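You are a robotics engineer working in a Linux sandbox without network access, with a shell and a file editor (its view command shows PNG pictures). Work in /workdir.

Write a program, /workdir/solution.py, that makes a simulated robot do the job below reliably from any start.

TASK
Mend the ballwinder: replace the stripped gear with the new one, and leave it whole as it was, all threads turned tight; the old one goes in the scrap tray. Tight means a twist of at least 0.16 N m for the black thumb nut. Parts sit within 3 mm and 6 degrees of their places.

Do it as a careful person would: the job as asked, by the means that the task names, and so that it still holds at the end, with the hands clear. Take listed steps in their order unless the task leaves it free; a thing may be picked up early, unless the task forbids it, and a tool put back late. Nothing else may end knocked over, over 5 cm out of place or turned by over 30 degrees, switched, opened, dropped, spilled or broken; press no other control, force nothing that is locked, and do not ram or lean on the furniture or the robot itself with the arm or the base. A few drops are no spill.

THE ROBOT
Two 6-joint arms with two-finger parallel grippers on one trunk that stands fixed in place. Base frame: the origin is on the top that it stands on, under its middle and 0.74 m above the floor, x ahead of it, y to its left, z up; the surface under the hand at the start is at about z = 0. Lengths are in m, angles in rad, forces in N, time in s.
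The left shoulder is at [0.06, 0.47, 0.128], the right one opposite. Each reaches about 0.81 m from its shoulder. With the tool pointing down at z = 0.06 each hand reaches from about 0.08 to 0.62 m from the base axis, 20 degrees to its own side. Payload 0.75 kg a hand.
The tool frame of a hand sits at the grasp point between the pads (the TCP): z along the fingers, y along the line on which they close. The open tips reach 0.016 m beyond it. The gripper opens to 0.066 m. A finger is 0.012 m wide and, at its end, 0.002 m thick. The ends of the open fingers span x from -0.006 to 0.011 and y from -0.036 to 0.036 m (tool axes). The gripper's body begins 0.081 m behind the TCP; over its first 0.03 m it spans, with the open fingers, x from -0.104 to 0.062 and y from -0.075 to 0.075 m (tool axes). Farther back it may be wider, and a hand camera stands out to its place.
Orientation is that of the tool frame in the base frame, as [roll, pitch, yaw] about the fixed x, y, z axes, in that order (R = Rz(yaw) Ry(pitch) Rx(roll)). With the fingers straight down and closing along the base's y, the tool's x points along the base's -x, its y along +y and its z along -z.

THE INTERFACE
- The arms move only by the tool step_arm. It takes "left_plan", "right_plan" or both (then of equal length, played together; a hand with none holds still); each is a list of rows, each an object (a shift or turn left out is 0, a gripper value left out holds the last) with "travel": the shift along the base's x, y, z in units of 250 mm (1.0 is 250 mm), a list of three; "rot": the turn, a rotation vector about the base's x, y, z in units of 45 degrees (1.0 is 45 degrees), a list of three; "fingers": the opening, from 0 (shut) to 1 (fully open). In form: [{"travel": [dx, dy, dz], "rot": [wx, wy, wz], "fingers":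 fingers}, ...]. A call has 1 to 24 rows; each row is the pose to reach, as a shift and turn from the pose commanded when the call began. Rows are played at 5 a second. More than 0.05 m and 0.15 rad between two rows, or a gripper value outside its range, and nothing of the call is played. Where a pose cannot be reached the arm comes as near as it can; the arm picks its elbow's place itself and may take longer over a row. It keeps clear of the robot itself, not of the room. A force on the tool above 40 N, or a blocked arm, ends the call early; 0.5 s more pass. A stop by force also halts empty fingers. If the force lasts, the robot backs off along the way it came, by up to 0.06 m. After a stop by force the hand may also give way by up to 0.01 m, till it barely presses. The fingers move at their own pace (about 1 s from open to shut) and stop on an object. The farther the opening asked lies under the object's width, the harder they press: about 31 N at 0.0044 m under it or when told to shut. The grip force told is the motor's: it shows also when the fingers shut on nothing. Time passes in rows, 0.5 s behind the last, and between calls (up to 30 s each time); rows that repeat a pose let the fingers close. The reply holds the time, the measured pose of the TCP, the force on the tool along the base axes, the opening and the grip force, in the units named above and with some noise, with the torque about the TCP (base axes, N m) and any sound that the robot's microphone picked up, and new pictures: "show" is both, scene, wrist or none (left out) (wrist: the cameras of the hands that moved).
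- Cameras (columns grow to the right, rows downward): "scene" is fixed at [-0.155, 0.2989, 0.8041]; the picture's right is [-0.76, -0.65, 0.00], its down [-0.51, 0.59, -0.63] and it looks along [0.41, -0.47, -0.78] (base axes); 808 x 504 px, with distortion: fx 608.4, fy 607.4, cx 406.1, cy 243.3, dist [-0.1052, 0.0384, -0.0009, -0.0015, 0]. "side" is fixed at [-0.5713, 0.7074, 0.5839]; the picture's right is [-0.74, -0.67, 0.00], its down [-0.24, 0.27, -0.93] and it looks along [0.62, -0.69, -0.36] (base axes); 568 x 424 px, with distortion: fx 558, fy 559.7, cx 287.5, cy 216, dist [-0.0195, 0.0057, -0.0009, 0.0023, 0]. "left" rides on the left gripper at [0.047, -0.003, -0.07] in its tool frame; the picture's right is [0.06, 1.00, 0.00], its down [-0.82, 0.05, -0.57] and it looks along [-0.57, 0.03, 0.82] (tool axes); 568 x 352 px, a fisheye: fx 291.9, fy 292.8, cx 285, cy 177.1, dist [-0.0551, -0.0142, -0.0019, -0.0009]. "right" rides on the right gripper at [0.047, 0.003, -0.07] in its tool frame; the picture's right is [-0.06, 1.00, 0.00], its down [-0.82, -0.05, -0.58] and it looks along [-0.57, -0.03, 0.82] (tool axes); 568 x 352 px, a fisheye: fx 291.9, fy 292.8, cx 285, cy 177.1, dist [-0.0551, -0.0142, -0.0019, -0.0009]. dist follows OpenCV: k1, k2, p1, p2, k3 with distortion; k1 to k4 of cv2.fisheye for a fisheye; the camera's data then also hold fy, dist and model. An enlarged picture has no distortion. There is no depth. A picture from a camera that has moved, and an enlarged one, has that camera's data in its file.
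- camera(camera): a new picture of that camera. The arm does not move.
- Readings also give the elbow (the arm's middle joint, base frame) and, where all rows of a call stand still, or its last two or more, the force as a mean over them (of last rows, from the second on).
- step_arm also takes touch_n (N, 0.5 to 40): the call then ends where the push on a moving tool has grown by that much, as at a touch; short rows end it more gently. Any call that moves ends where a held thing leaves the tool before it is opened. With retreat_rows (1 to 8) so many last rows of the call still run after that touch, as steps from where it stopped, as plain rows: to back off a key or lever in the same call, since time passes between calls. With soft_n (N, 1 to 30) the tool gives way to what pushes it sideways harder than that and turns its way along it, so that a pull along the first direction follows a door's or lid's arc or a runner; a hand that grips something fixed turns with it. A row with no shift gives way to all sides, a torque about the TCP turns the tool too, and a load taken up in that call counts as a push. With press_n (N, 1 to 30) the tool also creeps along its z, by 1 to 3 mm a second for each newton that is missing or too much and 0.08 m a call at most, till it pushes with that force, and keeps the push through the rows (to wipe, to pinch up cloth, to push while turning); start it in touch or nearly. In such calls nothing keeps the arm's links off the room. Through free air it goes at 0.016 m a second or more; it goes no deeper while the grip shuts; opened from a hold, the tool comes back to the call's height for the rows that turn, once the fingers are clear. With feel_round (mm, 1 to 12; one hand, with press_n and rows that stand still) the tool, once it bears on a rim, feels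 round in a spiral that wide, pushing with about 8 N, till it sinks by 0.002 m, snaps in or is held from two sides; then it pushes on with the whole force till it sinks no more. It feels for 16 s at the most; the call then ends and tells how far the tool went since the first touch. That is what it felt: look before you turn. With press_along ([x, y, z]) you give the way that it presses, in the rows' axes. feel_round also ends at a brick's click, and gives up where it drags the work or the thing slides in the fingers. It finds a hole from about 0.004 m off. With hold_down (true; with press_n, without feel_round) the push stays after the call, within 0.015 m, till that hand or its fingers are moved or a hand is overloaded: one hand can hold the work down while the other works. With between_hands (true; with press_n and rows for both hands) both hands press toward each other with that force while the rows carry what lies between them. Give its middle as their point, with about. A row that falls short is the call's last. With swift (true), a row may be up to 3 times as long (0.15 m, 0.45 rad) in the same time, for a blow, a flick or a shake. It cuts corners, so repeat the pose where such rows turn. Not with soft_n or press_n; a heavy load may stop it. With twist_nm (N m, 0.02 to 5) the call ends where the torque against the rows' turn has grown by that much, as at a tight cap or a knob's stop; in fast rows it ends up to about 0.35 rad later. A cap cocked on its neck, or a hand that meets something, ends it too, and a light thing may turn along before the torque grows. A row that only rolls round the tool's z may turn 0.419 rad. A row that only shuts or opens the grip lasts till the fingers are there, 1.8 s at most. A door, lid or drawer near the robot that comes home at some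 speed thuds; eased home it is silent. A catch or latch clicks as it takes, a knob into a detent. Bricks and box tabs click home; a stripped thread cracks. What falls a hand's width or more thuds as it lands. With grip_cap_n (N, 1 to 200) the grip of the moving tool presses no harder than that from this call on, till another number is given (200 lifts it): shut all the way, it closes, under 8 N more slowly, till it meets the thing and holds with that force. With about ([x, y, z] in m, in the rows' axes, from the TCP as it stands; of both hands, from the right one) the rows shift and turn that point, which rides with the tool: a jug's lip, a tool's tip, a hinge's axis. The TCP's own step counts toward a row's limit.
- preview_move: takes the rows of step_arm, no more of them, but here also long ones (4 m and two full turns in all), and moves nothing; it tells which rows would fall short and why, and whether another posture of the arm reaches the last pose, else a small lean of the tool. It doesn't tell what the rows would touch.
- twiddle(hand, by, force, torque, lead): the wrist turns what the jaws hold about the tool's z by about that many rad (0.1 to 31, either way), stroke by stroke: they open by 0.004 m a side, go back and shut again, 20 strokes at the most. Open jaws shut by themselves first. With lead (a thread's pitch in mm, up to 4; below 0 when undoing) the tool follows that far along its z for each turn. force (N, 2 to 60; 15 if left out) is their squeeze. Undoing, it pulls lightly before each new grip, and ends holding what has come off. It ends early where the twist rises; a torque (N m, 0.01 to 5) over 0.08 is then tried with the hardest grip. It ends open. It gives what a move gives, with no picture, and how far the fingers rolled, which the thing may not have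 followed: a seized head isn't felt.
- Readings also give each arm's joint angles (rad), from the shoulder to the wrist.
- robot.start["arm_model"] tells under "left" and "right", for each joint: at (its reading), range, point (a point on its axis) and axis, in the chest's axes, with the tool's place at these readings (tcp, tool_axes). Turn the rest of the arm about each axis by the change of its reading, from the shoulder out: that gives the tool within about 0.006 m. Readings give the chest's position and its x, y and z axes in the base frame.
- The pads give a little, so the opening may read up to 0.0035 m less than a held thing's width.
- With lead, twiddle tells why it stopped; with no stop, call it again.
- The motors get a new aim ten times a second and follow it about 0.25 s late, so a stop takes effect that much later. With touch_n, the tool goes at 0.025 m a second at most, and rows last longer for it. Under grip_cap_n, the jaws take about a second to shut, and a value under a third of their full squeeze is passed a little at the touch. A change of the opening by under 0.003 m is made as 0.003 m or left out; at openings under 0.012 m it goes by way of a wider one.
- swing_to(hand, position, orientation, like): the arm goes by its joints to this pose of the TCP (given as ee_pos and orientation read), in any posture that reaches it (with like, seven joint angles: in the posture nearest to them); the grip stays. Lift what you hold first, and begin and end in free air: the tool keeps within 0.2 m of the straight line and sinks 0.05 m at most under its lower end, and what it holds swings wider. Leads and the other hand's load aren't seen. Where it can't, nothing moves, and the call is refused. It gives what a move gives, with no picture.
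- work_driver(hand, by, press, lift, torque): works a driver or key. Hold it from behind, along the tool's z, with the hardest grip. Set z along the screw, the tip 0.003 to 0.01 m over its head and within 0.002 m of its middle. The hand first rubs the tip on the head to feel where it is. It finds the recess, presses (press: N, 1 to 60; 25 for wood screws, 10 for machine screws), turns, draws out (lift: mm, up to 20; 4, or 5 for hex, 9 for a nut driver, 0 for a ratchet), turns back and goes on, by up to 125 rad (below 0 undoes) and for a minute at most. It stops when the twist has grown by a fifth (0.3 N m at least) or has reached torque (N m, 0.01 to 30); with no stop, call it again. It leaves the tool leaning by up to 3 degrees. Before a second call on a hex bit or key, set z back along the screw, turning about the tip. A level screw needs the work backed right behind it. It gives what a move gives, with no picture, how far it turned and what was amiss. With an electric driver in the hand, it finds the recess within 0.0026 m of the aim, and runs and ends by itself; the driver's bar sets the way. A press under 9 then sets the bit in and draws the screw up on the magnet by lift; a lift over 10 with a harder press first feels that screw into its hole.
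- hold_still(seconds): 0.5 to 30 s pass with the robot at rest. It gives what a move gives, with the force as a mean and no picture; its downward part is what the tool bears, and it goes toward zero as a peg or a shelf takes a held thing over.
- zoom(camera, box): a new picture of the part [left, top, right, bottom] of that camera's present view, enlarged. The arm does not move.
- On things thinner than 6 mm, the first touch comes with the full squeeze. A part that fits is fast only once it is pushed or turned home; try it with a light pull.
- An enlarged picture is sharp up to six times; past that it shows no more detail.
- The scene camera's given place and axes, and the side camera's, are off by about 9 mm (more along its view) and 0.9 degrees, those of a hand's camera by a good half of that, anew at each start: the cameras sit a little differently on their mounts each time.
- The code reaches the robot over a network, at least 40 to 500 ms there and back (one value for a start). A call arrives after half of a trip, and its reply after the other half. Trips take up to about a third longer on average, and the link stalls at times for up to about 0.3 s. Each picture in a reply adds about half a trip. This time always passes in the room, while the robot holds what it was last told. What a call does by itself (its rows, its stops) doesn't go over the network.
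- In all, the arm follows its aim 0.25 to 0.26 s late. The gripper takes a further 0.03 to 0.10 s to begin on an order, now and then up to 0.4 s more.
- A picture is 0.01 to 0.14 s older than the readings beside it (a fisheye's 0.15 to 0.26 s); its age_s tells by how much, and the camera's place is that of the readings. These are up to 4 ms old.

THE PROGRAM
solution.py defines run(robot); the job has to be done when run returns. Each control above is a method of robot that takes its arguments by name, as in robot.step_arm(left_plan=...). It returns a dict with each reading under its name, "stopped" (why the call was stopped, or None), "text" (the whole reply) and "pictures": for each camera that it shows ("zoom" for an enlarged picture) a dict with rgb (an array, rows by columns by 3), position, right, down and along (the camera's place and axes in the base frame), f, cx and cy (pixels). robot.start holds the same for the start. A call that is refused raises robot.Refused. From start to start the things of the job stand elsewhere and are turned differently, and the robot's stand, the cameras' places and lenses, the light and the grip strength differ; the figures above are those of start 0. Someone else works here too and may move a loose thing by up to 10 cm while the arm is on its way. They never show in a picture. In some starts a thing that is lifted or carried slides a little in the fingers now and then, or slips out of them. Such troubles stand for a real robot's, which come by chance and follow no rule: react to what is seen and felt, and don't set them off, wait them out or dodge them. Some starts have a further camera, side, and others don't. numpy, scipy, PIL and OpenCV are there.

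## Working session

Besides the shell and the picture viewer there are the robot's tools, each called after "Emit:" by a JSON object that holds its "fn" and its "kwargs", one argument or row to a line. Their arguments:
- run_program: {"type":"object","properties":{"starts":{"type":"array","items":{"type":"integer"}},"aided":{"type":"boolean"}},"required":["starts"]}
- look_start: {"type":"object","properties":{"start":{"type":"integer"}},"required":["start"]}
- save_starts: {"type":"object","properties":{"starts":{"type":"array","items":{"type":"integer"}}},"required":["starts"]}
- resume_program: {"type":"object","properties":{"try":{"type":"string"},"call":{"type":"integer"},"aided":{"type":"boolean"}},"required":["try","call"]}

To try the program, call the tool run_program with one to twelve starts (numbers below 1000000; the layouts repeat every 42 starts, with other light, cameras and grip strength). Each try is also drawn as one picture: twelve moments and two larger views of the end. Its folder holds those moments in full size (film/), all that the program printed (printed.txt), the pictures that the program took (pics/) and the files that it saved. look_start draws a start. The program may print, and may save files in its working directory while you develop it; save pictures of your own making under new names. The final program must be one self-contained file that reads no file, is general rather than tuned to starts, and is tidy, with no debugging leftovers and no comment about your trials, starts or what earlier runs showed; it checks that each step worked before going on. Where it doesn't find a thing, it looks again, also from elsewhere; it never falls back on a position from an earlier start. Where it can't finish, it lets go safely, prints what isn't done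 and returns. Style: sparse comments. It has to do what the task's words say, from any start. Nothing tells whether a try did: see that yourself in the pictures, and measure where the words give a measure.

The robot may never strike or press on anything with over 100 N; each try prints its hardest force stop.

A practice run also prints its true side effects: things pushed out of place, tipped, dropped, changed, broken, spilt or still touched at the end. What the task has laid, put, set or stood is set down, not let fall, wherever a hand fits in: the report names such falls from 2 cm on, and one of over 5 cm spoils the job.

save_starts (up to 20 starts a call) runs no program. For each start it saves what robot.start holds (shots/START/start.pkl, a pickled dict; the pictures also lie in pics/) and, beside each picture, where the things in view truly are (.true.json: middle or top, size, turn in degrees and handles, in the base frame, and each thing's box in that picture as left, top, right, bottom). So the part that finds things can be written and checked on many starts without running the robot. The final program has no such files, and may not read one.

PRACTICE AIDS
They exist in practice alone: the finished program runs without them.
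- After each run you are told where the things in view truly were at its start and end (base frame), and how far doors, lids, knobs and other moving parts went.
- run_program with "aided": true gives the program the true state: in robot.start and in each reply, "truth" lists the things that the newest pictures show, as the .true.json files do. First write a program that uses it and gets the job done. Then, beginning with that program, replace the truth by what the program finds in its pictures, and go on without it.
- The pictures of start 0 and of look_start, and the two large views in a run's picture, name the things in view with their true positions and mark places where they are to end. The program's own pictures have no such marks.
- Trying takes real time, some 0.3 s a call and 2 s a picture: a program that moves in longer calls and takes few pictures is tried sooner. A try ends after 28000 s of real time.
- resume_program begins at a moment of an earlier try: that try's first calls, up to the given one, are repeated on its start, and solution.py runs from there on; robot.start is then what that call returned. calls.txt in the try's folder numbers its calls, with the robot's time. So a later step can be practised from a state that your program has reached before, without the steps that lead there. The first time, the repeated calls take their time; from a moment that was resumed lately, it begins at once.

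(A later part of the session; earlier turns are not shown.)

```bash
cd /workdir && cat src/e_bench.py
```

```text
from d_hand import *  # BUILD
from devlog import *  # BUILD


# ---------------------------------------------------------------- the bench: what lies where, and ways between

BODY = np.array([(0.06, y, *post) for y in (-0.47, 0.47) for post in ((0.02, 0.105), (0.28, 0.06))]
                + [(0, 0, 0.1, 0.047)] + [(-0.28 * (z - 0.09), 0, z, 0.042) for z in np.arange(0.12, 0.6, 0.03)])


def clearance(T, balls, posts):
    """The least distance between balls that ride on T and upright posts (x, y, top, r)."""
    d = apply(T, balls[:, :3])[:, None] - posts[:, :3]
    aside, above = np.hypot(d[..., 0], d[..., 1]) - posts[:, 3], d[..., 2]
    distance = np.where((aside > 0) & (above > 0), np.hypot(aside, above), np.maximum(aside, above))
    return (distance - balls[:, 3:]).min()


class Bench:
    def __init__(self, robot):
        self.robot, self.belief = robot, Belief()
        self.winder = Winder(self.belief)
        self.hands = [Hand(robot, name, self.belief) for name in ("left", "right")]
        self.parts = make_parts()
        (self.base, self.train, self.tray, self.cone, self.crank, *self.nuts,
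         self.bridge, self.old, self.new) = self.parts
        self.cameras = {name: View(picture).stated for name, picture in robot.start["pictures"].items()
                        if name in ("scene", "side")}
        for part in (self.base, self.train, self.cone, self.crank, *self.nuts, self.bridge, self.old):
            part.parent, part.local, part.fast = self.winder, part.home, True
        self.body = Part("robot", "black", robot_shape())
        self.body.place(np.eye(4), None)
        self.base.lost, self.work, self.outward = True, None, 0
        self.mishaps = Trouble, robot.Refused, ValueError, cv2.error
        self.setbacks, self.chance = 0, np.random.default_rng(0)
        self.bare, self.leaflet = np.zeros(GRID.shape[:2], bool), np.zeros((0, 4))

    def others(self, *parts):
        return [p for p in self.parts if p.local is not None and not p.lost and p not in parts]

    def fixed_sights(self):
        for name, camera in self.cameras.items():
            yield Sight([View(self.robot.camera(camera=name)["pictures"][name])], camera)

    def align(self, sight, frame, cover):
        """Fit a shift of the frame that carries the camera and one of the winder; the bridge has a little play."""
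        marks = [p for p in (self.base, self.bridge, *self.nuts) if p.parent is self.winder and p is not self.work]
        winder, mount, screens = self.winder.pose, inv(frame) @ sight.camera, sight.hiding(self.others(*marks))
        cover = block_diag(cover, np.diag([0.4 * MM, 0.4 * MM, 0.2 * DEG]) ** 2)

        def layout(x):
            T = inv(moved(frame, x[:6]) @ mount) @ moved(winder, np.r_[x[6:8], 0, 0, 0, x[8]])
            return [(p.shape, T @ (flat(*x[9:11], 0, x[11]) @ p.home if p is self.bridge else p.home)) for p in marks]

        x, cover, score = fit(sight.views, layout, seek(sight.view, layout, cover, screens), cover, screens)
        return x[:9], cover[:9, :9], score

    def look(self, hand):
        """A hand's pictures; where they show the winder, hand and winder are placed anew by them."""
        sight, belief = hand.sight(), self.belief
        sight.shows_winder = False
        if self.work is not self.cone and self.setbacks < 2:
            self.miss(sight, [self.cone])
        in_view = sample(sight.open_pixels(), sight.pixels(apply(self.winder.pose, self.base.dots))).mean()
        if self.base.lost or in_view < 0.12:
            trace(self, "look", hand, sight, "no winder")  # DEV
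            return sight
        belief.loosen(self.winder.block, [0.5 * MM, 0.5 * MM, 0.2 * DEG])
        B = np.r_[hand.error_basis(hand.q), np.eye(len(belief.mean))[self.winder.block]]
        tries = []
        for slid in (0, 12):
            doubt = np.array([MM, MM, 0.3 * DEG]) * slid
            x, cover, score = self.align(sight, hand.pose, B @ belief.cover @ B.T + np.diag(np.pad(doubt, (6, 0)) ** 2))
            tries.append((score - 0.004 * slid, x, cover, doubt))
            if score > 0.62:
                break
        score, x, cover, doubt = max(tries, key=lambda m: m[0])
        if score > 0.4:
            belief.loosen(self.winder.block, doubt)
            belief.learn(B, x, cover)
            sight.camera, sight.shows_winder = hand.pose @ hand.mount, True
        trace(self, "look", hand, sight, fg(x[:6]), f(x[6:] / [MM, MM, DEG]), *["%.2f" % t[0] for t in tries])  # DEV
        return sight

    def locate(self, sight, part, sigma, least=0.42):
        others = self.others(part, self.tray)
        frame = part.parent.pose if part.parent in self.hands else flat(*part.pose[:3, 3], yaw_of(part.pose))
        score, T = sight.match(part, part.pose, sigma, others, frame)
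        share = sight.share(part.tone, part, T, others)
        score += 0.1 * (share > 0.85 and not part.parent)
        found = score > least and share > (0.2 if score > 0.62 else 0.3) and not part.sunk(T)
        trace(self, "locate", part, T, "%.2f %.2f" % (score, share), found)  # DEV
        if found:
            part.place(T, part.parent)
        return found

    def refined(self, sight, part, T):
        """Edge scores and poses of a loose part that seems to be at T; on the winder it is higher and may lean."""
        middle = apply(T, part.middle)
        frame, ray = flat(*middle, yaw_of(T)), (sight.camera[:3, 3] - middle) / (sight.camera[2, 3] - middle[2])
        perched = self.footprint([self.base], 0.03)[cell_of(middle)]
        leans = (10, 10) if perched or part is self.crank else (0.3 if part is self.bridge else 2, 2)
        cover = np.diag(sigmas([3, 3, 1], [*leans, 8]) ** 2)
        for way in (0.015 * ray, 0.06 * np.ptp(part.corners[:, 0]) * T[:3, 0]) @ frame[:3, :3] if perched else ():
            cover[:3, :3] += np.outer(way, way)
        for lift in np.arange(4 if perched else 1) * 0.013:
            up = pose(lift * ray)
            score, fine = sight.match(part, up @ T, cover, self.others(part, self.tray), up @ frame)
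            score *= not part.sunk(fine)
            yield score, fine if score > 0.35 else T

    def guesses(self, sight, part, tilts, near=None, within=0.25):
        """The poses that a loose part may have by this picture, best first: (edge score, contrast, pose)."""
        found, known = [], [self.body, *self.others(part, self.base, self.tray)]
        table = grown(np.uint8(self.bare), 20) | (near is None)
        for tilt in tilts:
            for contrast, T in sight.spot(part, part.rests(tilt), known, near, within)[:10]:
                if contrast > 0.6 and table[cell_of(apply(T, part.middle))]:
                    score, T = max(self.refined(sight, part, T), key=lambda m: m[0])
                    found.append((score, contrast, T))
        return sorted(found, key=lambda m: -m[0] - m[1] / 2)

    def pick_out(self, sight, part):
        """Search a picture for a part that stands on the table."""
        for score, contrast, T in self.guesses(sight, part, part.tilts[:1]):
            trace(self, "spot", part, T, "%.2f %.2f" % (contrast, score))  # DEV
            if contrast > 0.85 and (part is self.tray or contrast > 1.15 or contrast + score > 1.55):
                part.place(T, None)
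                return True
        return False

    def hover(self, p, height, hand=None):
        """Bring a hand to look at a point, with the fingers at least this high over it; None if it can't."""
        hand = hand or min(self.hands, key=lambda h: h.reach(pose(p)))
        self.make_room(hand)
        for rise in height + np.array([0, 0.03, 0.06, 0.1]):
            poses = [down(p + (0, 0, rise), hand.bearing(p) + roll) @ pose((rise / 2, 0, 0))
                     for roll in np.arange(-2.5, 2.6, 0.5)]
            index, room = self.roomiest(hand, poses, OPEN)
            if room > 0.01 and -0.1 < poses[index][0, 3] < 0.4:
                self.travel(hand, poses[index], OPEN)
                return hand

    def lookouts(self, near):
        """Pictures from the fixed cameras, then from hands that go and look, the nearest places first."""
        for hand in self.hands:
            if hand.pose[2, 3] < 0.23:
                self.rest(hand)
        yield from self.fixed_sights()
        y = self.winder.pose[1, 3]
        places = [np.array([x, np.clip(y + dy, -0.22, 0.22), 0])
                  for dy in (0, 0.14, -0.14, 0.3, -0.3) for x in (0.08, 0.24)]
        for p in sorted(places, key=lambda p: norm(p - near)):
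            if hand := self.hover(p, 0.17):
                yield self.look(hand)

    def inspect(self, part, p):
        """Go and see whether and how the part lies near p, or has dropped on its pins."""
        last, self.work = part.pose, part
        part.lost, part.parked = True, False
        for height, within, least in ((0.125, 0.16, 0.75), (0.06, 0.05, 0.9)):
            hand = self.hover(p, height)
            if not hand:
                break
            sight = self.look(hand)
            for other in self.others(part):
                if not other.parent and norm((other.centre - p)[:2]) < 0.07:
                    self.locate(sight, other, sigmas([15, 15, 1], [1, 1, 8]), 0.6)
            found = self.guesses(sight, part, part.tilts, p, within)
            for score, contrast, T in found[:3]:  # DEV
                trace(self, "spot", part, T, "tilt %.0f %.2f %.2f" % (tilt_of(T) / DEG, contrast, score))  # DEV
            score, contrast, T = found[0] if found else (0, 0, last)
            part.parent, part.local = self.winder, raised(part.home, 3 * MM)
            sigma = sigmas([0.5, 0.5, 5], [1, 1, 1 if part is self.bridge else 8])
            part.lost = False
            if not self.locate(sight, part, sigma, max(score - 0.05, 0.5)):
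                part.lost = score + contrast / 2 < least
                part.place(last if part.lost else T, None)
            if part.lost:
                break
            p = part.centre
        part.fast &= part.lost or part.parent is self.winder
        self.work = None
        return not part.lost

    def find(self, part):
        near = part.centre * (1, 1, 0)
        if part is self.tray:
            part.lost = not any(self.pick_out(sight, part) for sight in self.lookouts(near))
        elif not self.inspect(part, near):
            for sight in self.lookouts(near):
                found = self.guesses(sight, part, part.tilts, near, 0.4)
                if found and self.inspect(part, apply(found[0][2], part.middle)):
                    break
        if part.lost:
            raise Trouble(f"the {part.name} is nowhere to be seen")

    def miss(self, sight, parts):
        """Mark as lost those of the loose parts in whose place bare wood shows."""
        for part in parts:
            if part in self.others() and not part.parent:
                part.lost = sight.share("wood", part, part.pose) - sight.share(part.tone, part, part.pose) > 0.68
                d = sight.share("wood", part, part.pose) - sight.share(part.tone, part, part.pose)  # DEV
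                trace(self, "wood", part.name, "%.2f" % d, "GONE" * int(part.lost)) if d > 0.1 else 0  # DEV

    def find_winder(self):
        riders = [p for p in (self.cone, self.crank, *self.nuts, self.train) if p.parent is self.winder][:4]
        for sight in self.lookouts(self.winder.pose[:3, 3]):
            found = [(contrast + np.mean([sight.share(p.tone, p, W @ p.home) for p in riders]), W)
                     for contrast, T in sight.spot(self.base, spins(36)[:18], [])[:8]
                     for W in (T @ turn for turn in spins(2)) if W[0, 1] * self.outward >= 0]
            score, W = max(found, key=lambda m: m[0], default=(0, None))
            trace(self, "winder", *["%.2f" % m[0] for m in sorted(found, key=lambda m: -m[0])[::4]])  # DEV
            if score > 0.95:
                break
        else:
            raise Trouble("the ballwinder is nowhere to be seen")
        self.base.lost = False
        self.belief.loosen(self.winder.block, [10 * MM, 10 * MM, 2 * DEG], 0)
        self.belief.mean[self.winder.block] = *W[:2, 3], yaw_of(W)
        cover = np.diag(np.r_[sigmas(0.1, 0.01), 6 * MM, 6 * MM, 4 * DEG] ** 2)
        self.belief.mean[self.winder.block] += self.align(sight, sight.camera, cover)[0][6:]

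    def survey(self):
        for hand in self.hands:
            hand.go(self.resting(hand, aside=False), opening=OPEN)
        for hand in self.hands:
            for views in (hand.sight().views, [View(self.robot.start["pictures"][hand.name])]):
                mount = find_mount(views, hand.opening, hand.stated_mount)
                if mount is not None:
                    hand.mount = mount
                    break
            else:
                raise Trouble(f"the {hand.name} camera doesn't show its fingers")
        self.find_winder()
        fixed, sights = list(self.fixed_sights()), [self.look(hand) for hand in self.hands]
        for hand in self.hands:
            end = min((nut.pose for nut in self.nuts), key=hand.reach)
            self.hover(end[:3, 3], 0.14, hand)
            sights.append(self.look_at_winder(hand))
            self.rest(hand)
        for name, sight in zip(self.cameras, fixed):
            x, _, score = self.align(sight, sight.camera, np.diag(np.r_[sigmas(9, 0.9), [1e-4] * 3] ** 2))
            trace(self, "camera", name, fg(x[:6]), "%.2f" % score)  # DEV
            if score > 0.4:
                sight.camera = self.cameras[name] = moved(sight.camera, x[:6])
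        self.map_table(sights + fixed[:1])
        for part in (self.tray, self.new):
            if not any(self.pick_out(sight, part) for sight in chain(sights, fixed, self.lookouts(self.cone.centre))):
                raise Trouble(f"the {part.name} is nowhere to be seen")

    def look_at_winder(self, hand):
        """Look, from higher up if need be, till the winder is recognised."""
        start = hand.pose
        for rise in (0, 0.03, 0.07, 0.12):
            if rise:
                hand.go(raised(start, rise))
                self.belief.loosen(self.winder.block, [rise / 8, rise / 8, rise])
            sight = self.look(hand)
            if sight.shows_winder:
                return sight
        self.base.lost = True
        raise Trouble("the ballwinder can't be made out")

    def footprint(self, parts, margin):
        mask = np.zeros(GRID.shape[:2], np.uint8)
        for part in parts:
            cells = np.transpose(cell_of(apply(part.pose, part.corners))[::-1])
            cv2.fillConvexPoly(mask, cv2.convexHull(np.int32(cells)), 1)
        return grown(mask, round(margin / CELL)) > 0

    def map_table(self, sights):
        """Where bare wood shows, and posts for the leaflet, which leans away from the winder."""
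        wood = np.max([sight.plan("wood") for sight in sights], 0) > 0.5
        self.bare = cv2.medianBlur(np.uint8(wood), 5) > 0
        elsewhere = ~self.bare & ~self.footprint([self.base], 0.02) & (np.linalg.norm(GRID, axis=-1) > 0.08)
        print_ = np.max([sight.plan("green") for sight in sights], 0) > 0.7
        sheet = GRID[::4, ::4][(elsewhere & (grown(np.uint8(print_ & elsewhere), 15) > 0))[::4, ::4]]
        if len(sheet):
            away = sheet - self.winder.pose[:3, 3]
            foot = min(away, key=norm)
            sheet[:, 2] = np.clip(2 * (away @ foot / norm(foot) - norm(foot)), 0, 0.25) + 0.02
            self.leaflet = np.pad(sheet, ((0, 0), (0, 1)), constant_values=0.008)

    def free_place(self, hand, part, rests, *grips):
        """Where on bare table the held part can lie in one of these ways, with room for this grip and the others."""
        free = self.bare & ~self.footprint(self.others(part), CELL) & (np.linalg.norm(GRID, axis=-1) > 0.075)
        room = cv2.distanceTransform(np.uint8(free), cv2.DIST_L2, 5) * CELL
        margin = {self.cone: 0.05, self.bridge: 0.025}.get(part, 0.035)
        home = apply(self.winder.pose, part.home[:3, 3] * (1, 1, 0))
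        cells = GRID[::2, ::2].reshape(-1, 3)
        reach = np.linalg.norm(cells[:, :2] - hand.shoulder[:2], axis=1)
        cells = cells[(cells[:, 0] > -0.01) & (cells[:, 0] < home[0] + 0.12) & (reach > 0.19) & (reach < 0.5)]
        merit = np.minimum([room[cell_of(cells[:, None] + apply(T, part.dots))].min(1) for T in rests], margin)
        merit -= 0.04 * np.linalg.norm(cells - home, axis=1)
        balls, posts = hand.balls(part.width + 0.02)[:HAND], self.posts(hand)
        best, most = None, -np.inf
        for _ in range(600):
            i, j = np.unravel_index(merit.argmax(), merit.shape)
            if merit[i, j] <= max(most, 0):
                break
            T = pose(cells[j]) @ rests[i]
            tools = [T @ grip for grip in (inv(part.local), *grips)]
            total = merit[i, j] - max(3 * max(0.015 - clearance(U, balls, posts), 0) + hand.strain(U) for U in tools)
            if total > most and all(hand.reaches([U]) for U in tools):
                best, most = T, total
            merit[i, np.linalg.norm(cells - cells[j], axis=1) < 0.03] = 0
        if most < -0.02:
            raise Trouble(f"there is no room to put the {part.name} down")
        trace(self, "place", part.name, f(best[:2, 3] / MM), "%.0f %.0f" % (yaw_of(best) / DEG, most / MM))  # DEV
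        return best

    def posts(self, hand, *but):
        dots = [np.pad(apply(p.pose, p.dots), ((0, 0), (0, 1))) for p in self.others(hand.held, *but)]
        other, = (h for h in self.hands if h is not hand)
        balls = other.balls(other.opening)
        tops = apply(other.pose, balls[:, :3]) + balls[:, 3:] * (0, 0, 1)
        return np.vstack([BODY, self.leaflet, np.c_[tops, balls[:, 3]], *dots])

    def roomiest(self, hand, poses, opening, *but):
        """The index of the pose within reach that has most room, less the wrist's strain, and that figure.

        After setbacks chance has a say, so that the same poor choice isn't made again.
        """
        balls, posts = hand.balls(opening)[:HAND], self.posts(hand, *but)
        rooms = np.array([min(clearance(T, balls, posts), 0.025) - hand.strain(T) for T in poses])
        order = np.argsort(self.chance.normal(-rooms, max(self.setbacks - 1, 0) * 2 * MM))
        return next(((i, rooms[i]) for i in order if hand.reaches([poses[i]])), (0, -1))

    def route(self, hand, goal, opening):
        """Poses of a low way from above the hand to above the goal that keeps clear of things."""
        start = hand.pose
        turn = hand.roll(goal) - hand.roll(start) + wrap(hand.bearing(goal[:3, 3]) - hand.bearing(start[:3, 3]))
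        way = gap(start, moved(goal, np.r_[0, 0, 0, 0, 0, -turn]))
        balls, posts = hand.balls(opening), np.r_[self.posts(hand), [(0, 0, 0.012, 1)]]
        if not hand.held and self.cone.local is not None and not self.cone.parent:
            posts = np.r_[posts, [(*self.cone.centre[:2], 0.09, 0.13)]]  # someone may move it meanwhile
        first, last = (max(clearance(T, balls, posts), 4 * MM) for T in (start, goal))
        length = norm(way[:2]) + 0.05 * abs(turn)
        ways = []
        for level in min(way[2], 0) + np.array([0, 0.02, 0.04, 0.06, 0.09, 0.12, 0.16, 0.2]):
            for bow in ((0, 0), (0.04, 0), (-0.04, 0), (0.09, 0), (0, hand.shoulder[1] / 5)):
                for begin, end in ((0, 1), (0, 0.4), (0.6, 1)):
                    heights = max(level, 0), max(level, way[2])
                    cost = heights[0] + heights[1] / 2 + norm(bow) / 2 + 0.01 * (begin - end)
                    ways.append((cost, heights, bow, begin, end))
        best, least = None, np.inf
        for cost, heights, bow, begin, end in sorted(ways):
            count = int(max((norm(way[:2]) + 2 * norm(bow)) / 0.015, abs(turn) / (end - begin) / 0.2)) + 3
            poses, lack = [], 0
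            for s in np.linspace(0, 1, count):
                across = s * way[:2] + np.sin(np.pi * s) * np.array(bow)
                T = moved(start, np.r_[across, np.interp(s, (0, 1), heights), s * way[3:]])
                poses.append(moved(T, np.r_[0, 0, 0, 0, 0, turn * ramp(s, begin, end)]))
                wanted = min(0.018, first + s * length / 3, last + (1 - s) * length / 3)
                lack = max(lack, wanted - clearance(poses[-1], balls, posts))
                if cost + 20 * lack >= least:
                    break
            else:
                cost += 20 * lack + 0.5 * sum(not hand.reaches(some) for some in (poses[:1], poses[:0:-3]))
                if cost < least:
                    best, least = poses, cost
                    worst = lack  # DEV
        trace(self, "route", hand.name, f(goal[:3, 3] / MM), "roll %.1f lack %.0f z" % (hand.roll(goal), worst / MM), f([best[0][2, 3] / MM, best[-1][2, 3] / MM]))  # DEV
        return best

    def travel(self, hand, goal, opening=None):
        corners = [hand.pose, *self.route(hand, goal, opening or hand.opening), goal]
        legs = [gap(a, b) for a, b in zip(corners, corners[1:])]
        rows = np.cumsum([0] + [max(norm(d[:2]) / 0.03, abs(d[2]) / 0.02, norm(d[3:]) / 0.135, 1e-6) for d in legs])
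        marks = np.interp(np.linspace(0, rows[-1], int(rows[-1]) + 2), rows, np.arange(len(rows)))[:-1]
        poses = [moved(corners[int(m)], legs[int(m)] * (m % 1)) for m in marks]
        for i in range(0, len(poses) - 1, 20):
            leg = poses[i + 1:i + 21]
            if not hand.play([gap(poses[i], T) for T in leg], opening) or norm(gap(hand.pose, leg[-1])[:3]) > 0.04:
                raise Trouble(f"the {hand.name} arm was stopped on its way")
        hand.go(goal, opening=opening)

    def resting(self, hand, aside=True):
        side = np.sign(hand.shoulder[1])
        p = (0.21, 0.38 * side, 0.26) if aside else (0.14, 0.29 * side, 0.25)
        return down(p, hand.bearing(p) - 0.19 * side, -0.3)

    def rest(self, hand):
        try:
            if norm(gap(hand.pose, self.resting(hand))[:3]) > 0.03:
                self.travel(hand, self.resting(hand))
        except Trouble:
            if hand.pose[2, 3] < 0.19:
                raise
            hand.swing(self.resting(hand))

    def make_room(self, hand=None):
        for other in self.hands:
            if other is not hand:
                self.rest(other)
```

```bash
cd /workdir && cat src/f_job.py | head -330
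```

```text
from e_bench import *  # BUILD


# ---------------------------------------------------------------- taking, carrying and setting down

SLANT = 43 * DEG
HOLD = 22
SEARCH = np.array([(0, 0), (0, 0), (-1, 0), (1, 0), (0, 0.9), (0, -0.9), (-1.9, 0), (1.9, 0),
                   (-1, 1.4), (1, -1.4), (-1, -1.4), (1, 1.4)]) * MM


def tool_at(p, yaw):
    return down(p, yaw) @ pose((-PAD, 0, -TIP))


def leaning(T, lean):
    return T @ pose((PAD, 0, TIP), (0, lean, 0)) @ pose((-PAD, 0, -TIP))


def handle_grip(part, T, lean, turn=0.0):
    """Tool pose for a part that has fallen over, leaning in from the side of its top."""
    return down(apply(T, part.handle), np.arctan2(T[1, 2], T[0, 2]) + turn, -lean) @ pose((-PAD, 0, 5 * MM - TIP))


class Handler(Bench):
    def leeway(self, part):
        yaw = 4 if part is self.bridge else 7
        if part.parent is None:
            return sigmas([7, 7, 2], [*[0.5 if part.parked and part is not self.crank else 3] * 2, yaw])
        if part.parent is not self.winder:
            return sigmas([3, 0.5, 3], [1.2, 5, yaw])
        if part in (self.cone, self.crank):
            return sigmas(1, [1.5, 1.5, yaw])
        return sigmas([0.4, 0.4, 1], [0.7, 0.7, 0.4 if part is self.bridge else yaw])

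    def height(self, part):
        """How far the part is above its seat."""
        return part.pose[2, 3] - part.home[2, 3]

    def grips(self, part, headings):
        """Sets of tool poses by which the part can be taken as it lies, the better sets first."""
        T, tilt = part.pose, tilt_of(part.pose)
        if tilt > FALLEN:
            turns = np.arange(0, 360, 15 if tilt > 160 * DEG else 180) * DEG
            yield [handle_grip(part, T, SLANT, turn) for turn in (turns if len(turns) > 2 else [0])]
            tools = [handle_grip(part, T, 0, turn) for turn in turns]
        else:
            frame = T @ pose((0, 0, part.tips))
            if tilt < 7 * DEG:
                frame = flat(*frame[:3, 3], yaw_of(T))
            tools = [frame @ tool_at((0, 0, 0), h * DEG) for h in headings or part.headings or range(0, 360, 15)]
            yield [U for U in tools if abs(U[2, 1]) < 0.15] or tools
        yield tools
        for lean in (20 * DEG, 40 * DEG) if not part.parent else ():
            yield [leaning(U, way * lean) for U in tools for way in (-1, 1)]

    def reach_for(self, hand, part, headings=None):
        """Bring the open fingers round a part."""
        self.work, opening = part, min(part.width + 20 * MM, OPEN)
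        for tools in self.grips(part, headings):
            index, room = self.roomiest(hand, tools, opening, part)
            if room > 0:
                break
        if room < -3 * MM and not part.parent:
            self.drag(hand, part)
        tool, grip = tools[index], inv(part.pose) @ tools[index]
        at = lambda height: raised(moved(tool, gap(tool, part.pose @ grip) * (1, 1, 1, 0, 0, 1)), height)
        over = min(part.top - tool[2, 3] + TIP, 24 * MM) + 8 * MM
        if not self.cone.parent and part is not self.cone and tool[2, 3] + over < 0.09:
            if norm(self.cone.centre - part.centre) < 0.2 and tool[2, 2] < -0.97:
                self.travel(hand, at(0.12 - tool[2, 3]), opening)
                self.sight_work(hand, part)
        self.travel(hand, at(over + 0.025), opening)
        for height, across, tries in ((over, 2, 2), (0, 1.5, 2), (0, 0.8, 5)):
            self.sight_work(hand, part)
            hand.settle(at(height), across * MM, 2 * across * MM, 1.2 * across * DEG, tries, touch_n=18)
            if hand.blocked and norm(gap(hand.pose, at(height))[:3]) > 6 * MM:
                break
        trace(self, "hand", hand, "round")  # DEV
        if norm(gap(hand.pose, at(0))[:3]) > 6 * MM:
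            if self.setbacks > 1 and not self.footprint([self.base], 0)[cell_of(part.centre)]:
                self.back_off()
                self.drag(hand, part)
            part.lost = not part.fast
            raise Trouble(f"the fingers can't get round the {part.name}")

    def set_tips_on(self, hand, spot):
        """Bring the shut fingertips down on spot()."""
        self.make_room(hand)
        self.travel(hand, raised(spot(), 0.03), 0.03)
        (self.look_at_winder if self.footprint([self.base], 0)[cell_of(spot()[:3, 3])] else self.look)(hand)
        hand.shut()
        hand.settle(raised(spot(), 0.008), 1.5 * MM, 3 * MM, 2 * DEG, 4, touch_n=18)
        hand.go(raised(spot(), -1 * MM), 0.02)

    def drag(self, hand, part):
        """Draw a part that can't be gripped where it lies toward freer table, with the fingertips on top of it."""
        crown = np.r_[apply(part.pose, part.handle)[:2], part.top]
        tools = [leaning(tool_at(crown, yaw * DEG), lean) for yaw in range(0, 360, 30) for lean in (-0.6, 0, 0.6)]
        index, room = self.roomiest(hand, [raised(T, 0.01) for T in tools], 0.03, part)
        if room > 0:
            self.set_tips_on(hand, lambda: tools[index])
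            hand.press(9)
            ball, posts = np.array([[*part.centre[:2], -0.1, 0]]), self.posts(hand, part)
            way = max((pose(0.045 * T[:3, 0]) for T in spins(16)), key=lambda T: clearance(T, ball, posts))
            hand.go(way @ hand.pose, 0.03)
        part.lost = True
        raise Trouble(f"there was no room round the {part.name}")

    def sight_work(self, hand, part):
        sight = self.look_at_winder(hand) if part.parent else self.look(hand)
        part.lost = not (self.track(sight, part) or part.fast)
        for thing in (part, self.cone):
            if thing.lost:
                raise Trouble(f"the {thing.name} isn't where it was")

    def track(self, sight, part):
        return self.locate(sight, part, self.leeway(part)) or self.locate(sight, part, 3 * self.leeway(part), 0.52)

    def grip(self, hand, part, force=200):
        hand.shut(force)
        trace(self, "hand", hand, "shut")  # DEV
        if abs(hand.opening - part.width) > 5 * MM:
            part.lost = True
            raise Trouble(f"the fingers missed the {part.name}")

    def take(self, hand, part):
        point = part.handle if tilt_of(part.pose) > FALLEN else (0, 0, part.tips)
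        part.place(part.pose, hand)
        part.local[1, 3] -= apply(part.local, point)[1]
        hand.held, part.parked = part, False

    def draw_up(self, hand, part, holder=None):
        """Lift the gripped part off its pins or the table; a firm pull needs a holder on the winder."""
        start, was = hand.pose, (part.pose, part.parent)
        way = part.entry - self.height(part) + 4 * MM if part.parent else 0
        self.take(hand, part)
        for _ in range(25):
            miss = gap(hand.pose, start)
            trace(self, "hand", hand, "up")  # DEV
            if -miss[2] >= way or -hand.force[2] > (35 if holder else 14):
                break
            if holder and -miss[2] < 5 * MM:
                holder.press(np.clip(6 - hand.force[2], HOLD, 33))
                hand.push(-4)
            else:
                hand.go(moved(hand.pose, np.r_[miss[:2] / 2, 3.5 * MM, miss[3:] / 4]))
        if way and (-miss[2] < way or -hand.force[2] > 9):
            hand.held = None
            part.place(*was)
            hand.ease()
            raise Trouble(f"the {part.name} won't come off")
        hand.go(raised(hand.pose, 0.012 if way else 0.02), 0.05)
        part.fast = False

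    def pick_up(self, part):
        hand = self.hand_for(part)
        self.make_room(hand)
        across = [(yaw_of(self.winder.pose) - yaw_of(part.pose)) / DEG + turn for turn in (0, 180)]
        self.reach_for(hand, part, across if part.parent and part in (self.old, self.new) else None)
        self.grip(hand, part)
        self.draw_up(hand, part)

    def hand_for(self, part):
        goal = self.tray.pose if part is self.old else self.winder.pose @ part.home
        return min(self.hands, key=lambda hand: max(hand.reach(part.pose), hand.reach(goal)))

    def carry(self, part, places, over):
        """Bring the held part above the roomiest of the places(), and give that one in the same form."""
        hand = part.parent
        index, _ = self.roomiest(hand, [T @ inv(part.local) for T in places()], part.width + 12 * MM)
        self.travel(hand, raised(places()[index] @ inv(part.local), over))
        return lambda: places()[index]

    def lower(self, part, place, floor, gate=0):
        """Sink in steps, keeping over the place, till the part rests on something or reaches the floor given.

        Just above the gate it waits till it is well in line.
        """
        hand, heights, waits = part.parent, [], 0
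        for _ in range(45):
            miss = gap(part.pose, place())
            height = -miss[2]
            trace(self, "  sink", fg(-miss), f(hand.force))  # DEV
            waiting = 0 < gate and 1.2 * MM < height - gate < 4.5 * MM and norm(miss[:2]) > 0.55 * MM and waits < 6
            waits += waiting
            heights += [] if waiting else [height]
            if height < floor or hand.force[2] > TOUCH or (len(heights) > 5 and heights[-6] - height < 1.5 * MM):
                break
            step = 0 if waiting else np.clip(min(abs(height - gate), height) / 2, 1.5 * MM, 3 * MM)
            hand.go(moved(part.pose, np.r_[np.clip(0.6 * miss[:2], -MM, MM), -step, 0.3 * miss[3:]]) @ inv(part.local))

    def release(self, hand, part, parent):
        part.place(part.pose, parent)
        hand.held = None
        hand.ease()
        hand.open(part.width + 12 * MM)
        part.lost = not (self.track(self.look(hand), part) or part.fast)
        hand.go(raised(hand.pose, part.top - hand.pose[2, 3] + TIP + 0.015), 0.06)
        self.work = None

    def parking(self, part):
        """The places for a held part, as a function; one that had fallen over is stood up as far as the grip allows."""
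        hand, up = part.parent, part.local[:3, 2]
        if part is self.old and not self.tray.lost and up[2] < -0.45:
            return lambda: [flat(*self.tray.pose[:2, 3], 4 * MM) @ turn for turn in spins(24)]
        if part is self.crank and up[2] < -0.45 and self.setbacks < 3:  # its arm rests on an end of the base
            taken = self.footprint([p for p in self.others(part) if not p.parent], 0.03)
            ends = [flat(151 * MM * end, 33 * MM * side, 0, -end * np.pi / 2) for end in (-1, 1) for side in (-1, 1)]
            ends = [T for T in ends if not taken[cell_of((self.winder.pose @ T)[:3, 3])]
                    and hand.reach(self.winder.pose @ T) < hand.reach(self.winder.pose)]
            if ends:
                return lambda: [self.winder.pose @ T for T in ends]
        if up[2] < -0.45:
            rest, grips = np.eye(4), []
        elif part in (self.cone, self.crank) and hand.pose[2, 2] < -0.9:
            rest, grips = part.pose, [inv(part.pose) @ handle_grip(part, part.pose, SLANT)]
        else:
            rest, grips = down((0, 0, 0), 0, 50 * DEG) @ part.local, []
        T = self.free_place(hand, part, [turn @ part.lying(rest) for turn in spins(24)], *grips)
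        return lambda: [T]

    def put_down(self, part):
        hand = part.parent
        self.track(self.look(hand), part)
        place = self.carry(part, self.parking(part), 0.04)
        sight, into_tray = self.look(hand), self.in_tray(place())
        doubt = 10 * MM if self.track(sight, part) and self.setbacks < 3 else 22 * MM
        if into_tray:
            self.track(sight, self.tray)
            trace(self, "tray share %.2f" % sight.share("blue", self.tray, self.tray.pose, [part]))  # DEV
            self.tray.lost = sight.share("blue", self.tray, self.tray.pose, [part]) < 0.55
            if self.tray.lost:
                raise Trouble("the tray isn't where it was")
        hand.settle(raised(place() @ inv(part.local), 0.016), 2 * MM, 3 * MM, 2 * DEG, 3)
        self.lower(part, place, -7 * MM)
        if gap(place(), part.pose)[2] > doubt:
            self.bare &= ~self.footprint([part], 0.01)
            self.tray.lost |= into_tray
            raise Trouble(f"something is in the way under the {part.name}")
        part.parked = tilt_of(place()) < DEG and hand.pose[2, 2] < -0.9
        self.release(hand, part, None)
        part.lost |= not part.parked

    def in_tray(self, T):
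        offset = apply(inv(self.tray.pose) @ T, self.old.middle)
        return not self.tray.lost and (abs(offset) < (0.05, 0.035, 0.025)).all()

    def astray(self, part):
        """Whether a loose part has fallen over, lies on something or is in the hands' way."""
        if part.parent or part.parked or part is self.tray or (part is self.old and self.in_tray(part.pose)):
            return False
        crowded = self.footprint(self.others(part), 0.055 if part is self.cone else 0)[cell_of(part.centre)]
        room = self.roomiest(self.hand_for(part), next(self.grips(part, None)), part.width + 20 * MM, part)[1]
        return crowded or room <= 0 or tilt_of(part.pose) > (30 if part is self.crank else 8) * DEG

    def take_stock(self):
        """Find what has gone from its place, and set it down in good order."""
        if self.base.lost:
            self.find_winder()
        self.miss(next(self.fixed_sights()), self.parts)
        for part in self.parts:
            if part.lost and part.local is not None:
                self.find(part)
        for part in self.others():
            for _ in range(3):
                if not self.astray(part):
                    break
                self.pick_up(part)
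                self.put_down(part)
                if part.lost:
                    self.find(part)
            part.parked = tilt_of(part.pose) < FALLEN

    def back_off(self):
        for hand in sorted(self.hands, key=lambda h: bool(h.held)):
            if hand.held:
                hand.ease()
                self.put_down(hand.held)
            elif hand.pose[2, 3] < 0.18:
                hand.ease()
                hand.open(hand.opening + 12 * MM)
                hand.go(raised(hand.pose, 0.04), 0.06)
            self.rest(hand)
        self.work = None

    def let_go(self):
        """Leave the work safe: set down what is held, where it is if need be, and draw back."""
        try:
            self.back_off()
        except self.mishaps:
            for hand in self.hands:
                if hand.held:
                    hand.held = None
                    hand.go(raised(hand.pose, TIP - hand.pose[2, 3]), touch_n=TOUCH)
                hand.open(hand.opening + 12 * MM)
                hand.go(raised(hand.pose, max(0.2 - hand.pose[2, 3], 0)))

    def attempt(self, step):
        for self.setbacks in range(12):
            try:
                if self.setbacks:
                    self.back_off()
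                return step()
            except self.mishaps as error:
                print(f"Setback: {error}.")
                trace(self, "SETBACK", error)  # DEV
        raise Trouble("too many setbacks")


# ---------------------------------------------------------------- the job

THREAD = 6 * MM
TIGHT = 0.3


class Job(Handler):
    def steps(self):
        first, second = self.nuts
        return [("survey the table", self.begin),
                ("take off the cone", lambda: self.remove(self.cone, self.pull_cone)),
                ("take off the nut by the cone", lambda: self.remove(second, self.unscrew)),
                ("take off the crank", lambda: self.remove(self.crank, self.pull_crank)),
                ("take off the nut by the crank", lambda: self.remove(first, self.unscrew)),
                ("take off the bridge", lambda: self.remove(self.bridge, self.pick_up)),
                ("scrap the stripped gear", self.scrap),
                ("fit the new gear", lambda: self.refit(self.new, self.let_seat)),
                ("fit the bridge", lambda: self.refit(self.bridge, self.let_seat)),
                ("tighten the nut by the crank", lambda: self.refit(first, self.screw_down)),
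                ("tighten the nut by the cone", lambda: self.refit(second, self.screw_down)),
```

```bash
cd /workdir && sed -n 330,600p src/f_job.py; cat dev/ov.py | head -70
```

```text
                ("tighten the nut by the cone", lambda: self.refit(second, self.screw_down)),
                ("fit the crank", lambda: self.refit(self.crank, self.press_home)),
                ("fit the cone", lambda: self.refit(self.cone, self.press_home)),
                ("move the hands clear", self.finish)]

    def begin(self):
        self.survey()
        self.near, self.far = sorted(self.hands, key=lambda h: h.reach(self.nuts[0].pose) - h.reach(self.nuts[1].pose))
        self.outward = np.sign(self.winder.pose[0, 1])

    def finish(self):
        self.make_room()
        self.scrap()
        self.make_room()

    def remove(self, part, loosen):
        self.take_stock()
        if part.parent:
            (loosen if part.fast else self.pick_up)(part)
            self.put_down(part)

    def scrap(self):
        self.take_stock()
        if not self.in_tray(self.old.pose):
            self.pick_up(self.old)
            self.put_down(self.old)
        if self.old.lost or not self.in_tray(self.old.pose):
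            raise Trouble("the stripped gear isn't seen in the tray")

    def refit(self, part, fasten):
        self.take_stock()
        if not (part.fast or self.seated(part, THREAD + 2.5 * MM if part in self.nuts else 3 * MM)):
            if tilt_of(part.pose) > FALLEN:
                raise Trouble(f"the {part.name} has fallen over")
            self.pick_up(part)
            self.track(self.look(part.parent), part)
        fasten(part.parent if part.parent in self.hands else self.hand_for(part), part)
        if not self.seated(part, 3 * MM):
            raise Trouble(f"the {part.name} isn't seen on its seat")
        part.fast = True

    def seated(self, part, height):
        if part.parent is not self.winder or part.lost:
            return False
        turn = wrap(yaw_of(part.local), 2 * np.pi / len(part.headings)) if part.headings else 0
        return self.height(part) < height and max(tilt_of(part.pose), abs(turn)) < 5 * DEG

    def pull_against(self, hand, part, headings, holder, spot, facing, lean):
        """Pull a part off its shaft while the other hand holds the winder down."""
        tips = pose(np.array(spot) * MM, (0, lean * DEG, 0)) @ tool_at((0, 0, 0), facing * self.outward * DEG)
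        self.set_tips_on(holder, lambda: self.winder.pose @ tips)
        self.reach_for(hand, part, headings)
        self.grip(hand, part)
        holder.press(HOLD)
        trace(self, "hand", holder, "push")  # DEV
        self.draw_up(hand, part, holder)
        holder.ease()
        holder.go(raised(holder.pose, 0.025), 0.06)
        self.rest(holder)

    def pull_cone(self, cone):
        heading = 45 * self.outward - yaw_of(cone.local) / DEG
        self.pull_against(self.far, cone, [heading], self.near, (-47, 0, 70), 150, -28)

    def pull_crank(self, crank):
        self.pull_against(self.near, crank, None, self.far, (66, 0, 45), 30, 28)

    def roll_range(self, hand, nut, now=0.0):
        """The widest range of the wrist's roll that is free at the nut's stud, holding the roll now if it can."""
        p = apply(self.winder.pose @ nut.home, (0, 0, nut.tips))
        rolls, balls = np.arange(-2.8, 2.81, 0.1), hand.balls(0.034)[:HAND]
        posts = np.r_[BODY, self.leaflet + (0, 0, 0, 0.015)]
        room = [min(clearance(tool_at(p, hand.bearing(p) + roll), balls, posts), 5 * MM) for roll in rolls]
        return max((min(room[i:j + 1]) / MM + b - a - 0.01 * abs(a + b) - 3 * abs(now - np.clip(now, a, b)), a, b)
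                   for i, a in enumerate(rolls) for j, b in enumerate(rolls) if i + 13 < j < i + 44)[1:]

    def reach_for_nut(self, hand, nut):
        """Bring the fingers round a nut on its stud, setting it there first if they hold it."""
        p = apply(self.winder.pose, nut.home[:3, 3])
        yaw = hand.bearing(p) + np.clip(0, *self.roll_range(hand, nut))
        if hand.held:
            self.thread_on(nut, nut.entry, 0, 2.3, yaw - heading(self.winder.pose @ inv(nut.local)))
            nut.place(raised(self.winder.pose @ nut.home, THREAD), self.winder)
            hand.held = None
        else:
            self.make_room(hand)
            self.reach_for(hand, nut, [(yaw - yaw_of(nut.pose)) / DEG])
        hand.relax()

    def keep_up(self, hand, nut):
        """Lift the open fingertips where they have sunk to the bridge."""
        sunk = nut.home[2, 3] + TIP + 2 * MM - hand.pose[2, 3]
        if sunk > 0:
            hand.settle(raised(hand.pose, sunk + 3 * MM), 3 * MM, 2.5 * MM, 3 * DEG, 4)

    def wind_back(self, hand, nut, way, short=0):
        """Open round the nut, roll the wrist back and centre the fingers again; gives the turn then free that way."""
        free = lambda: np.array(self.roll_range(hand, nut, hand.roll(hand.pose)))[::way] - hand.roll(hand.pose)
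        turn = free()[0] + way * short
        hand.ease()
        hand.open(nut.width + 11 * MM)
        self.keep_up(hand, nut)
        hand.spin(np.linspace(0, turn, int(abs(turn) / 0.44) + 2)[1:], nut.centre)
        self.locate(self.look_at_winder(hand), nut, sigmas([0.2, 0.2, 1.5], 0.3))
        nut.local = raised(nut.home, max(self.height(nut), 0))
        reply, centred = hand.reply, tool_at(apply(nut.pose, (0, 0, nut.tips)), heading(hand.pose))
        if norm(gap(hand.pose, centred)[:2]) > 12 * MM:
            raise Trouble(f"the fingers have left the {nut.name}")
        self.keep_up(hand, nut)
        hand.settle(centred, 1.1 * MM, 2 * MM, 1 * DEG, 7)
        if hand.reply is not reply:
            hand.relax()
            self.keep_up(hand, nut)
        trace(self, "hand", hand, "wound h=%.1f" % (self.height(nut) / MM))  # DEV
        return free()[1]

    def stroke(self, hand, nut, turn, force, **options):
        """Turn the nut once. A loose nut follows a hand that drifts up, and isn't let go up there."""
        self.grip(hand, nut, force)
        start = hand.pose
        free = hand.spin(np.linspace(0, turn, 11)[1:], nut.centre, **options)
        trace(self, "drift", f(gap(start, hand.pose)[:3] / MM), "nut", f((apply(hand.pose @ inv(start), nut.centre) - nut.centre) / MM), "spring", f(hand.spring[:3] / MM), "W", f(self.winder.pose[:2, 3] / MM))  # DEV
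        for _ in range(3 if self.height(nut) > THREAD - 1 * MM else 0):
            rise = gap(start, hand.pose)[2]
            if rise > 4.5 * MM:
                nut.local = raised(nut.local, rise)
                self.draw_up(hand, nut)
                raise Trouble(f"the {nut.name} came off its stud")
            if rise > 2 * MM and hand.force[2] < 5:
                hand.go(raised(hand.pose, -2 * MM))
        return free

    def unscrew(self, nut):
        """Undo the nut by its thread's length and till it is seen to rise no more, and lift it off."""
        hand = self.hand_for(nut)
        self.reach_for_nut(hand, nut)
        self.stroke(hand, nut, min(self.wind_back(hand, nut, 1), 1), 200)
        undone, marks = max(self.height(nut) - 1.5 * MM, 0), []
        while undone < 2.5 * THREAD and len(marks) < 60:
            turn, height = self.wind_back(hand, nut, 1), self.height(nut)
            marks.append((undone, height))
            rose = height - np.interp(undone - 0.68 * MM, *np.transpose(marks), left=-MM) > 0.34 * MM
            if undone > THREAD and height > THREAD - 0.8 * MM and not rose:
                self.grip(hand, nut)
                return self.draw_up(hand, nut)
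            self.stroke(hand, nut, turn, 15 if rose else 200)
            undone += turn * LEAD
        raise Trouble(f"the {nut.name} won't come off")

    def pin_offset(self, sight, part, radius):
        """How far the tip of the part's pin is off its drawn place."""
        tip = Part("pin", "pale", Shape(0.4).ring(0, radius).solid(disc(-1, 0, radius)))
        drawn = raised(self.winder.pose @ part.home, part.entry)
        score, T = sight.match(tip, drawn, sigmas([0.8, 0.8, 0.05], 0.01), [part])
        trace(self, "pin", f(apply(inv(drawn), T[:3, 3]) / MM), "%.2f" % score)  # DEV
        return gap(drawn, T)[:2] * (score > 0.55)

    def thread_on(self, part, gate, depth, pin=None, yaw=None):
        """Lower the held part over its pins, trying a little aside where it lands on them."""
        hand, turns = part.parent, spins(1 if part.headings else 24) if yaw is None else [flat(0, 0, 0, yaw)]
        seat = self.carry(part, lambda: [self.winder.pose @ part.home @ turn for turn in turns],
                          part.entry + (0.045 if pin else 0.022))
        middle = self.pin_offset(self.look_at_winder(hand), part, pin) if pin else 0
        for offset in (SEARCH + (part.lead, 0)) @ flat(0, 0, 0, -heading(hand.pose))[:2, :2]:
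            aim = lambda: flat(*middle + offset) @ seat()
            for height, across in ((part.entry + 12 * MM, 1.5), (gate + 8 * MM, 0.8)):
                self.track(self.look_at_winder(hand), part)
                hand.settle(raised(aim(), height) @ inv(part.local), across * MM, 2.5 * MM, across * 0.6 * DEG, 4)
            self.lower(part, aim, depth, gate)
            self.track(self.look(hand), part)
            trace(self, "LANDED", fg(gap(seat(), part.pose)))  # DEV
            if self.height(part) < gate - 3 * MM and (part is not self.bridge or abs(part.pose[2, 0]) < 1.2 * DEG):
                return seat
            hand.ease()
            hand.go(raised(hand.pose, 0.016), 0.03)
        raise Trouble(f"the {part.name} won't go on")

    def let_seat(self, hand, part):
        if hand.held:
            gate = 18 * MM if part is self.bridge else part.entry
            self.lower(part, self.thread_on(part, gate, gate - 5 * MM), -3 * MM)
            self.track(self.look(hand), part)
            self.release(hand, part, self.winder)

    def screw_down(self, hand, nut):
        self.reach_for_nut(hand, nut)
        nut.fast, free, proofs, driven = True, True, 0, 0
        while driven < 2.5 * THREAD:
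            turn = self.wind_back(hand, nut, -1, 0.8 * proofs)
            driven += max(-turn, 1) * LEAD
            free &= self.height(nut) + turn * LEAD > 1.2 * MM
            if free:
                free = self.stroke(hand, nut, turn, 12, twist_nm=0.2)
            else:
                proofs = proofs + 1 if self.twist_tight(hand, nut, hand.roll(hand.pose) + turn) else 0
            if proofs == 2:
                self.release(hand, nut, self.winder)
                if self.seated(nut, 3 * MM):
                    return
                self.unscrew(nut)
                break
        raise Trouble(f"the {nut.name} won't screw down tight")

    def twist_tight(self, hand, nut, low):
        """Turn slowly with the full grip; true once the nut resists with the twist wanted."""
        self.grip(hand, nut)
        free = True
        for _ in range(14):
            left = hand.roll(hand.pose) - low
            if left < 0.05:
                break
            turn = min(left, 2.2 if free else 0.06)
            stop = {"twist_nm": 0.2} if free else {}
            free &= hand.spin(np.linspace(0, -turn, int(turn / 0.1) + 2)[1:], nut.centre, **stop)
            trace(self, "hand", hand, "twist")  # DEV
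            if hand.torque[2] > TIGHT:
                hand.spin([0.02], nut.centre)
                return True
        return False

    def press_home(self, hand, part):
        """Press till the part snaps in: by the grip, or failing that with the fingertips on top of it."""
        hand.snapped = False
        if hand.held:
            self.thread_on(part, part.entry, -3 * MM, 3.5 if part is self.crank else None)
            hand.press(28, till_snap=True)
            trace(self, "hand", hand, "SNAP %s h=%.1f" % (hand.snapped, self.height(part) / MM))  # DEV
            part.fast = hand.snapped
            hand.ease()
            self.track(self.look(hand), part)
            self.release(hand, part, self.winder)
        if not (hand.snapped or part.lost):
            crown = (0, 0, part.corners[np.hypot(*part.corners[:, :2].T) < 0.015, 2].max())
            tools = [tool_at(crown, yaw * DEG) for yaw in range(0, 360, 15)]
            self.make_room(hand)
            index, _ = self.roomiest(hand, [raised(part.pose @ T, 0.015) for T in tools], 0.03)
            self.set_tips_on(hand, lambda: flat(*part.pose[:3, 3], yaw_of(part.pose)) @ tools[index])
            hand.press(36, till_snap=True)
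            trace(self, "hand", hand, "TIPS SNAP %s" % hand.snapped)  # DEV
            hand.ease()
            hand.go(raised(hand.pose, 0.03), 0.06)
            hand.open(0.04)
            self.track(self.look_at_winder(hand), part)
            part.fast |= hand.snapped


def run(robot):
    job = Job(robot)
    steps = job.steps()
    for done, (_, step) in enumerate(steps):
        try:
            job.attempt(step)
        except Trouble:
            print("Not done: " + "; ".join(name for name, _ in steps[done:]) + ".")
            return job.let_go()
    print("The ballwinder is mended and the stripped gear is in the scrap tray.")
import sys; sys.path.insert(0,'/workdir/src');sys.path.insert(0,'/workdir/dev')
from f_job import *
from draw import draw,mont
def mk(t):
    rgb,f,c,d=t
    return View(dict(rgb=cv2.imdecode(rgb,1),f=f[0],fy=f[1],cx=c[0],cy=c[1],dist=d,model='fisheye' if d is not None and len(d)==4 else None,position=(0,0,0),right=(1,0,0),down=(0,1,0),along=(0,0,1)))
def looks(run):
    out={}
    with open(f'/workdir/runs/{run}/looks.pkl','rb') as o:
        try:
            while 1:
                l=pickle.load(o)
                if 'V' in l: out[l['n']]=l
                elif l['n'] in out: out[l['n']]['parts'][l['part']]=l['pose']
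        except EOFError: return out
if __name__=='__main__':
    L=looks(sys.argv[1]);P={p.name:p for p in make_parts()};ims=[]
    if len(sys.argv)<3: print(list(L));sys.exit()
    for a in sys.argv[2:]:
        l=L[int(a.rstrip('zr'))];v=mk(l['V']['z' in a])
        ims.append(draw(v,[] if 'r' in a else [(P[k].shape,inv(l['camera'])@T) for k,T in l['parts'].items() if k in P],[(fingers(l['opening']),inv(l['mount']),.0015)],s=1 if len(sys.argv)>6 else 1.3,text=a))
    mont(ims,3 if len(ims)>4 else 2,'/workdir/dev/a.png')
```

```bash
cd /workdir && python3 dev/ov.py 054_start192 114 114z 138 138z
```

```text
(no output)
```

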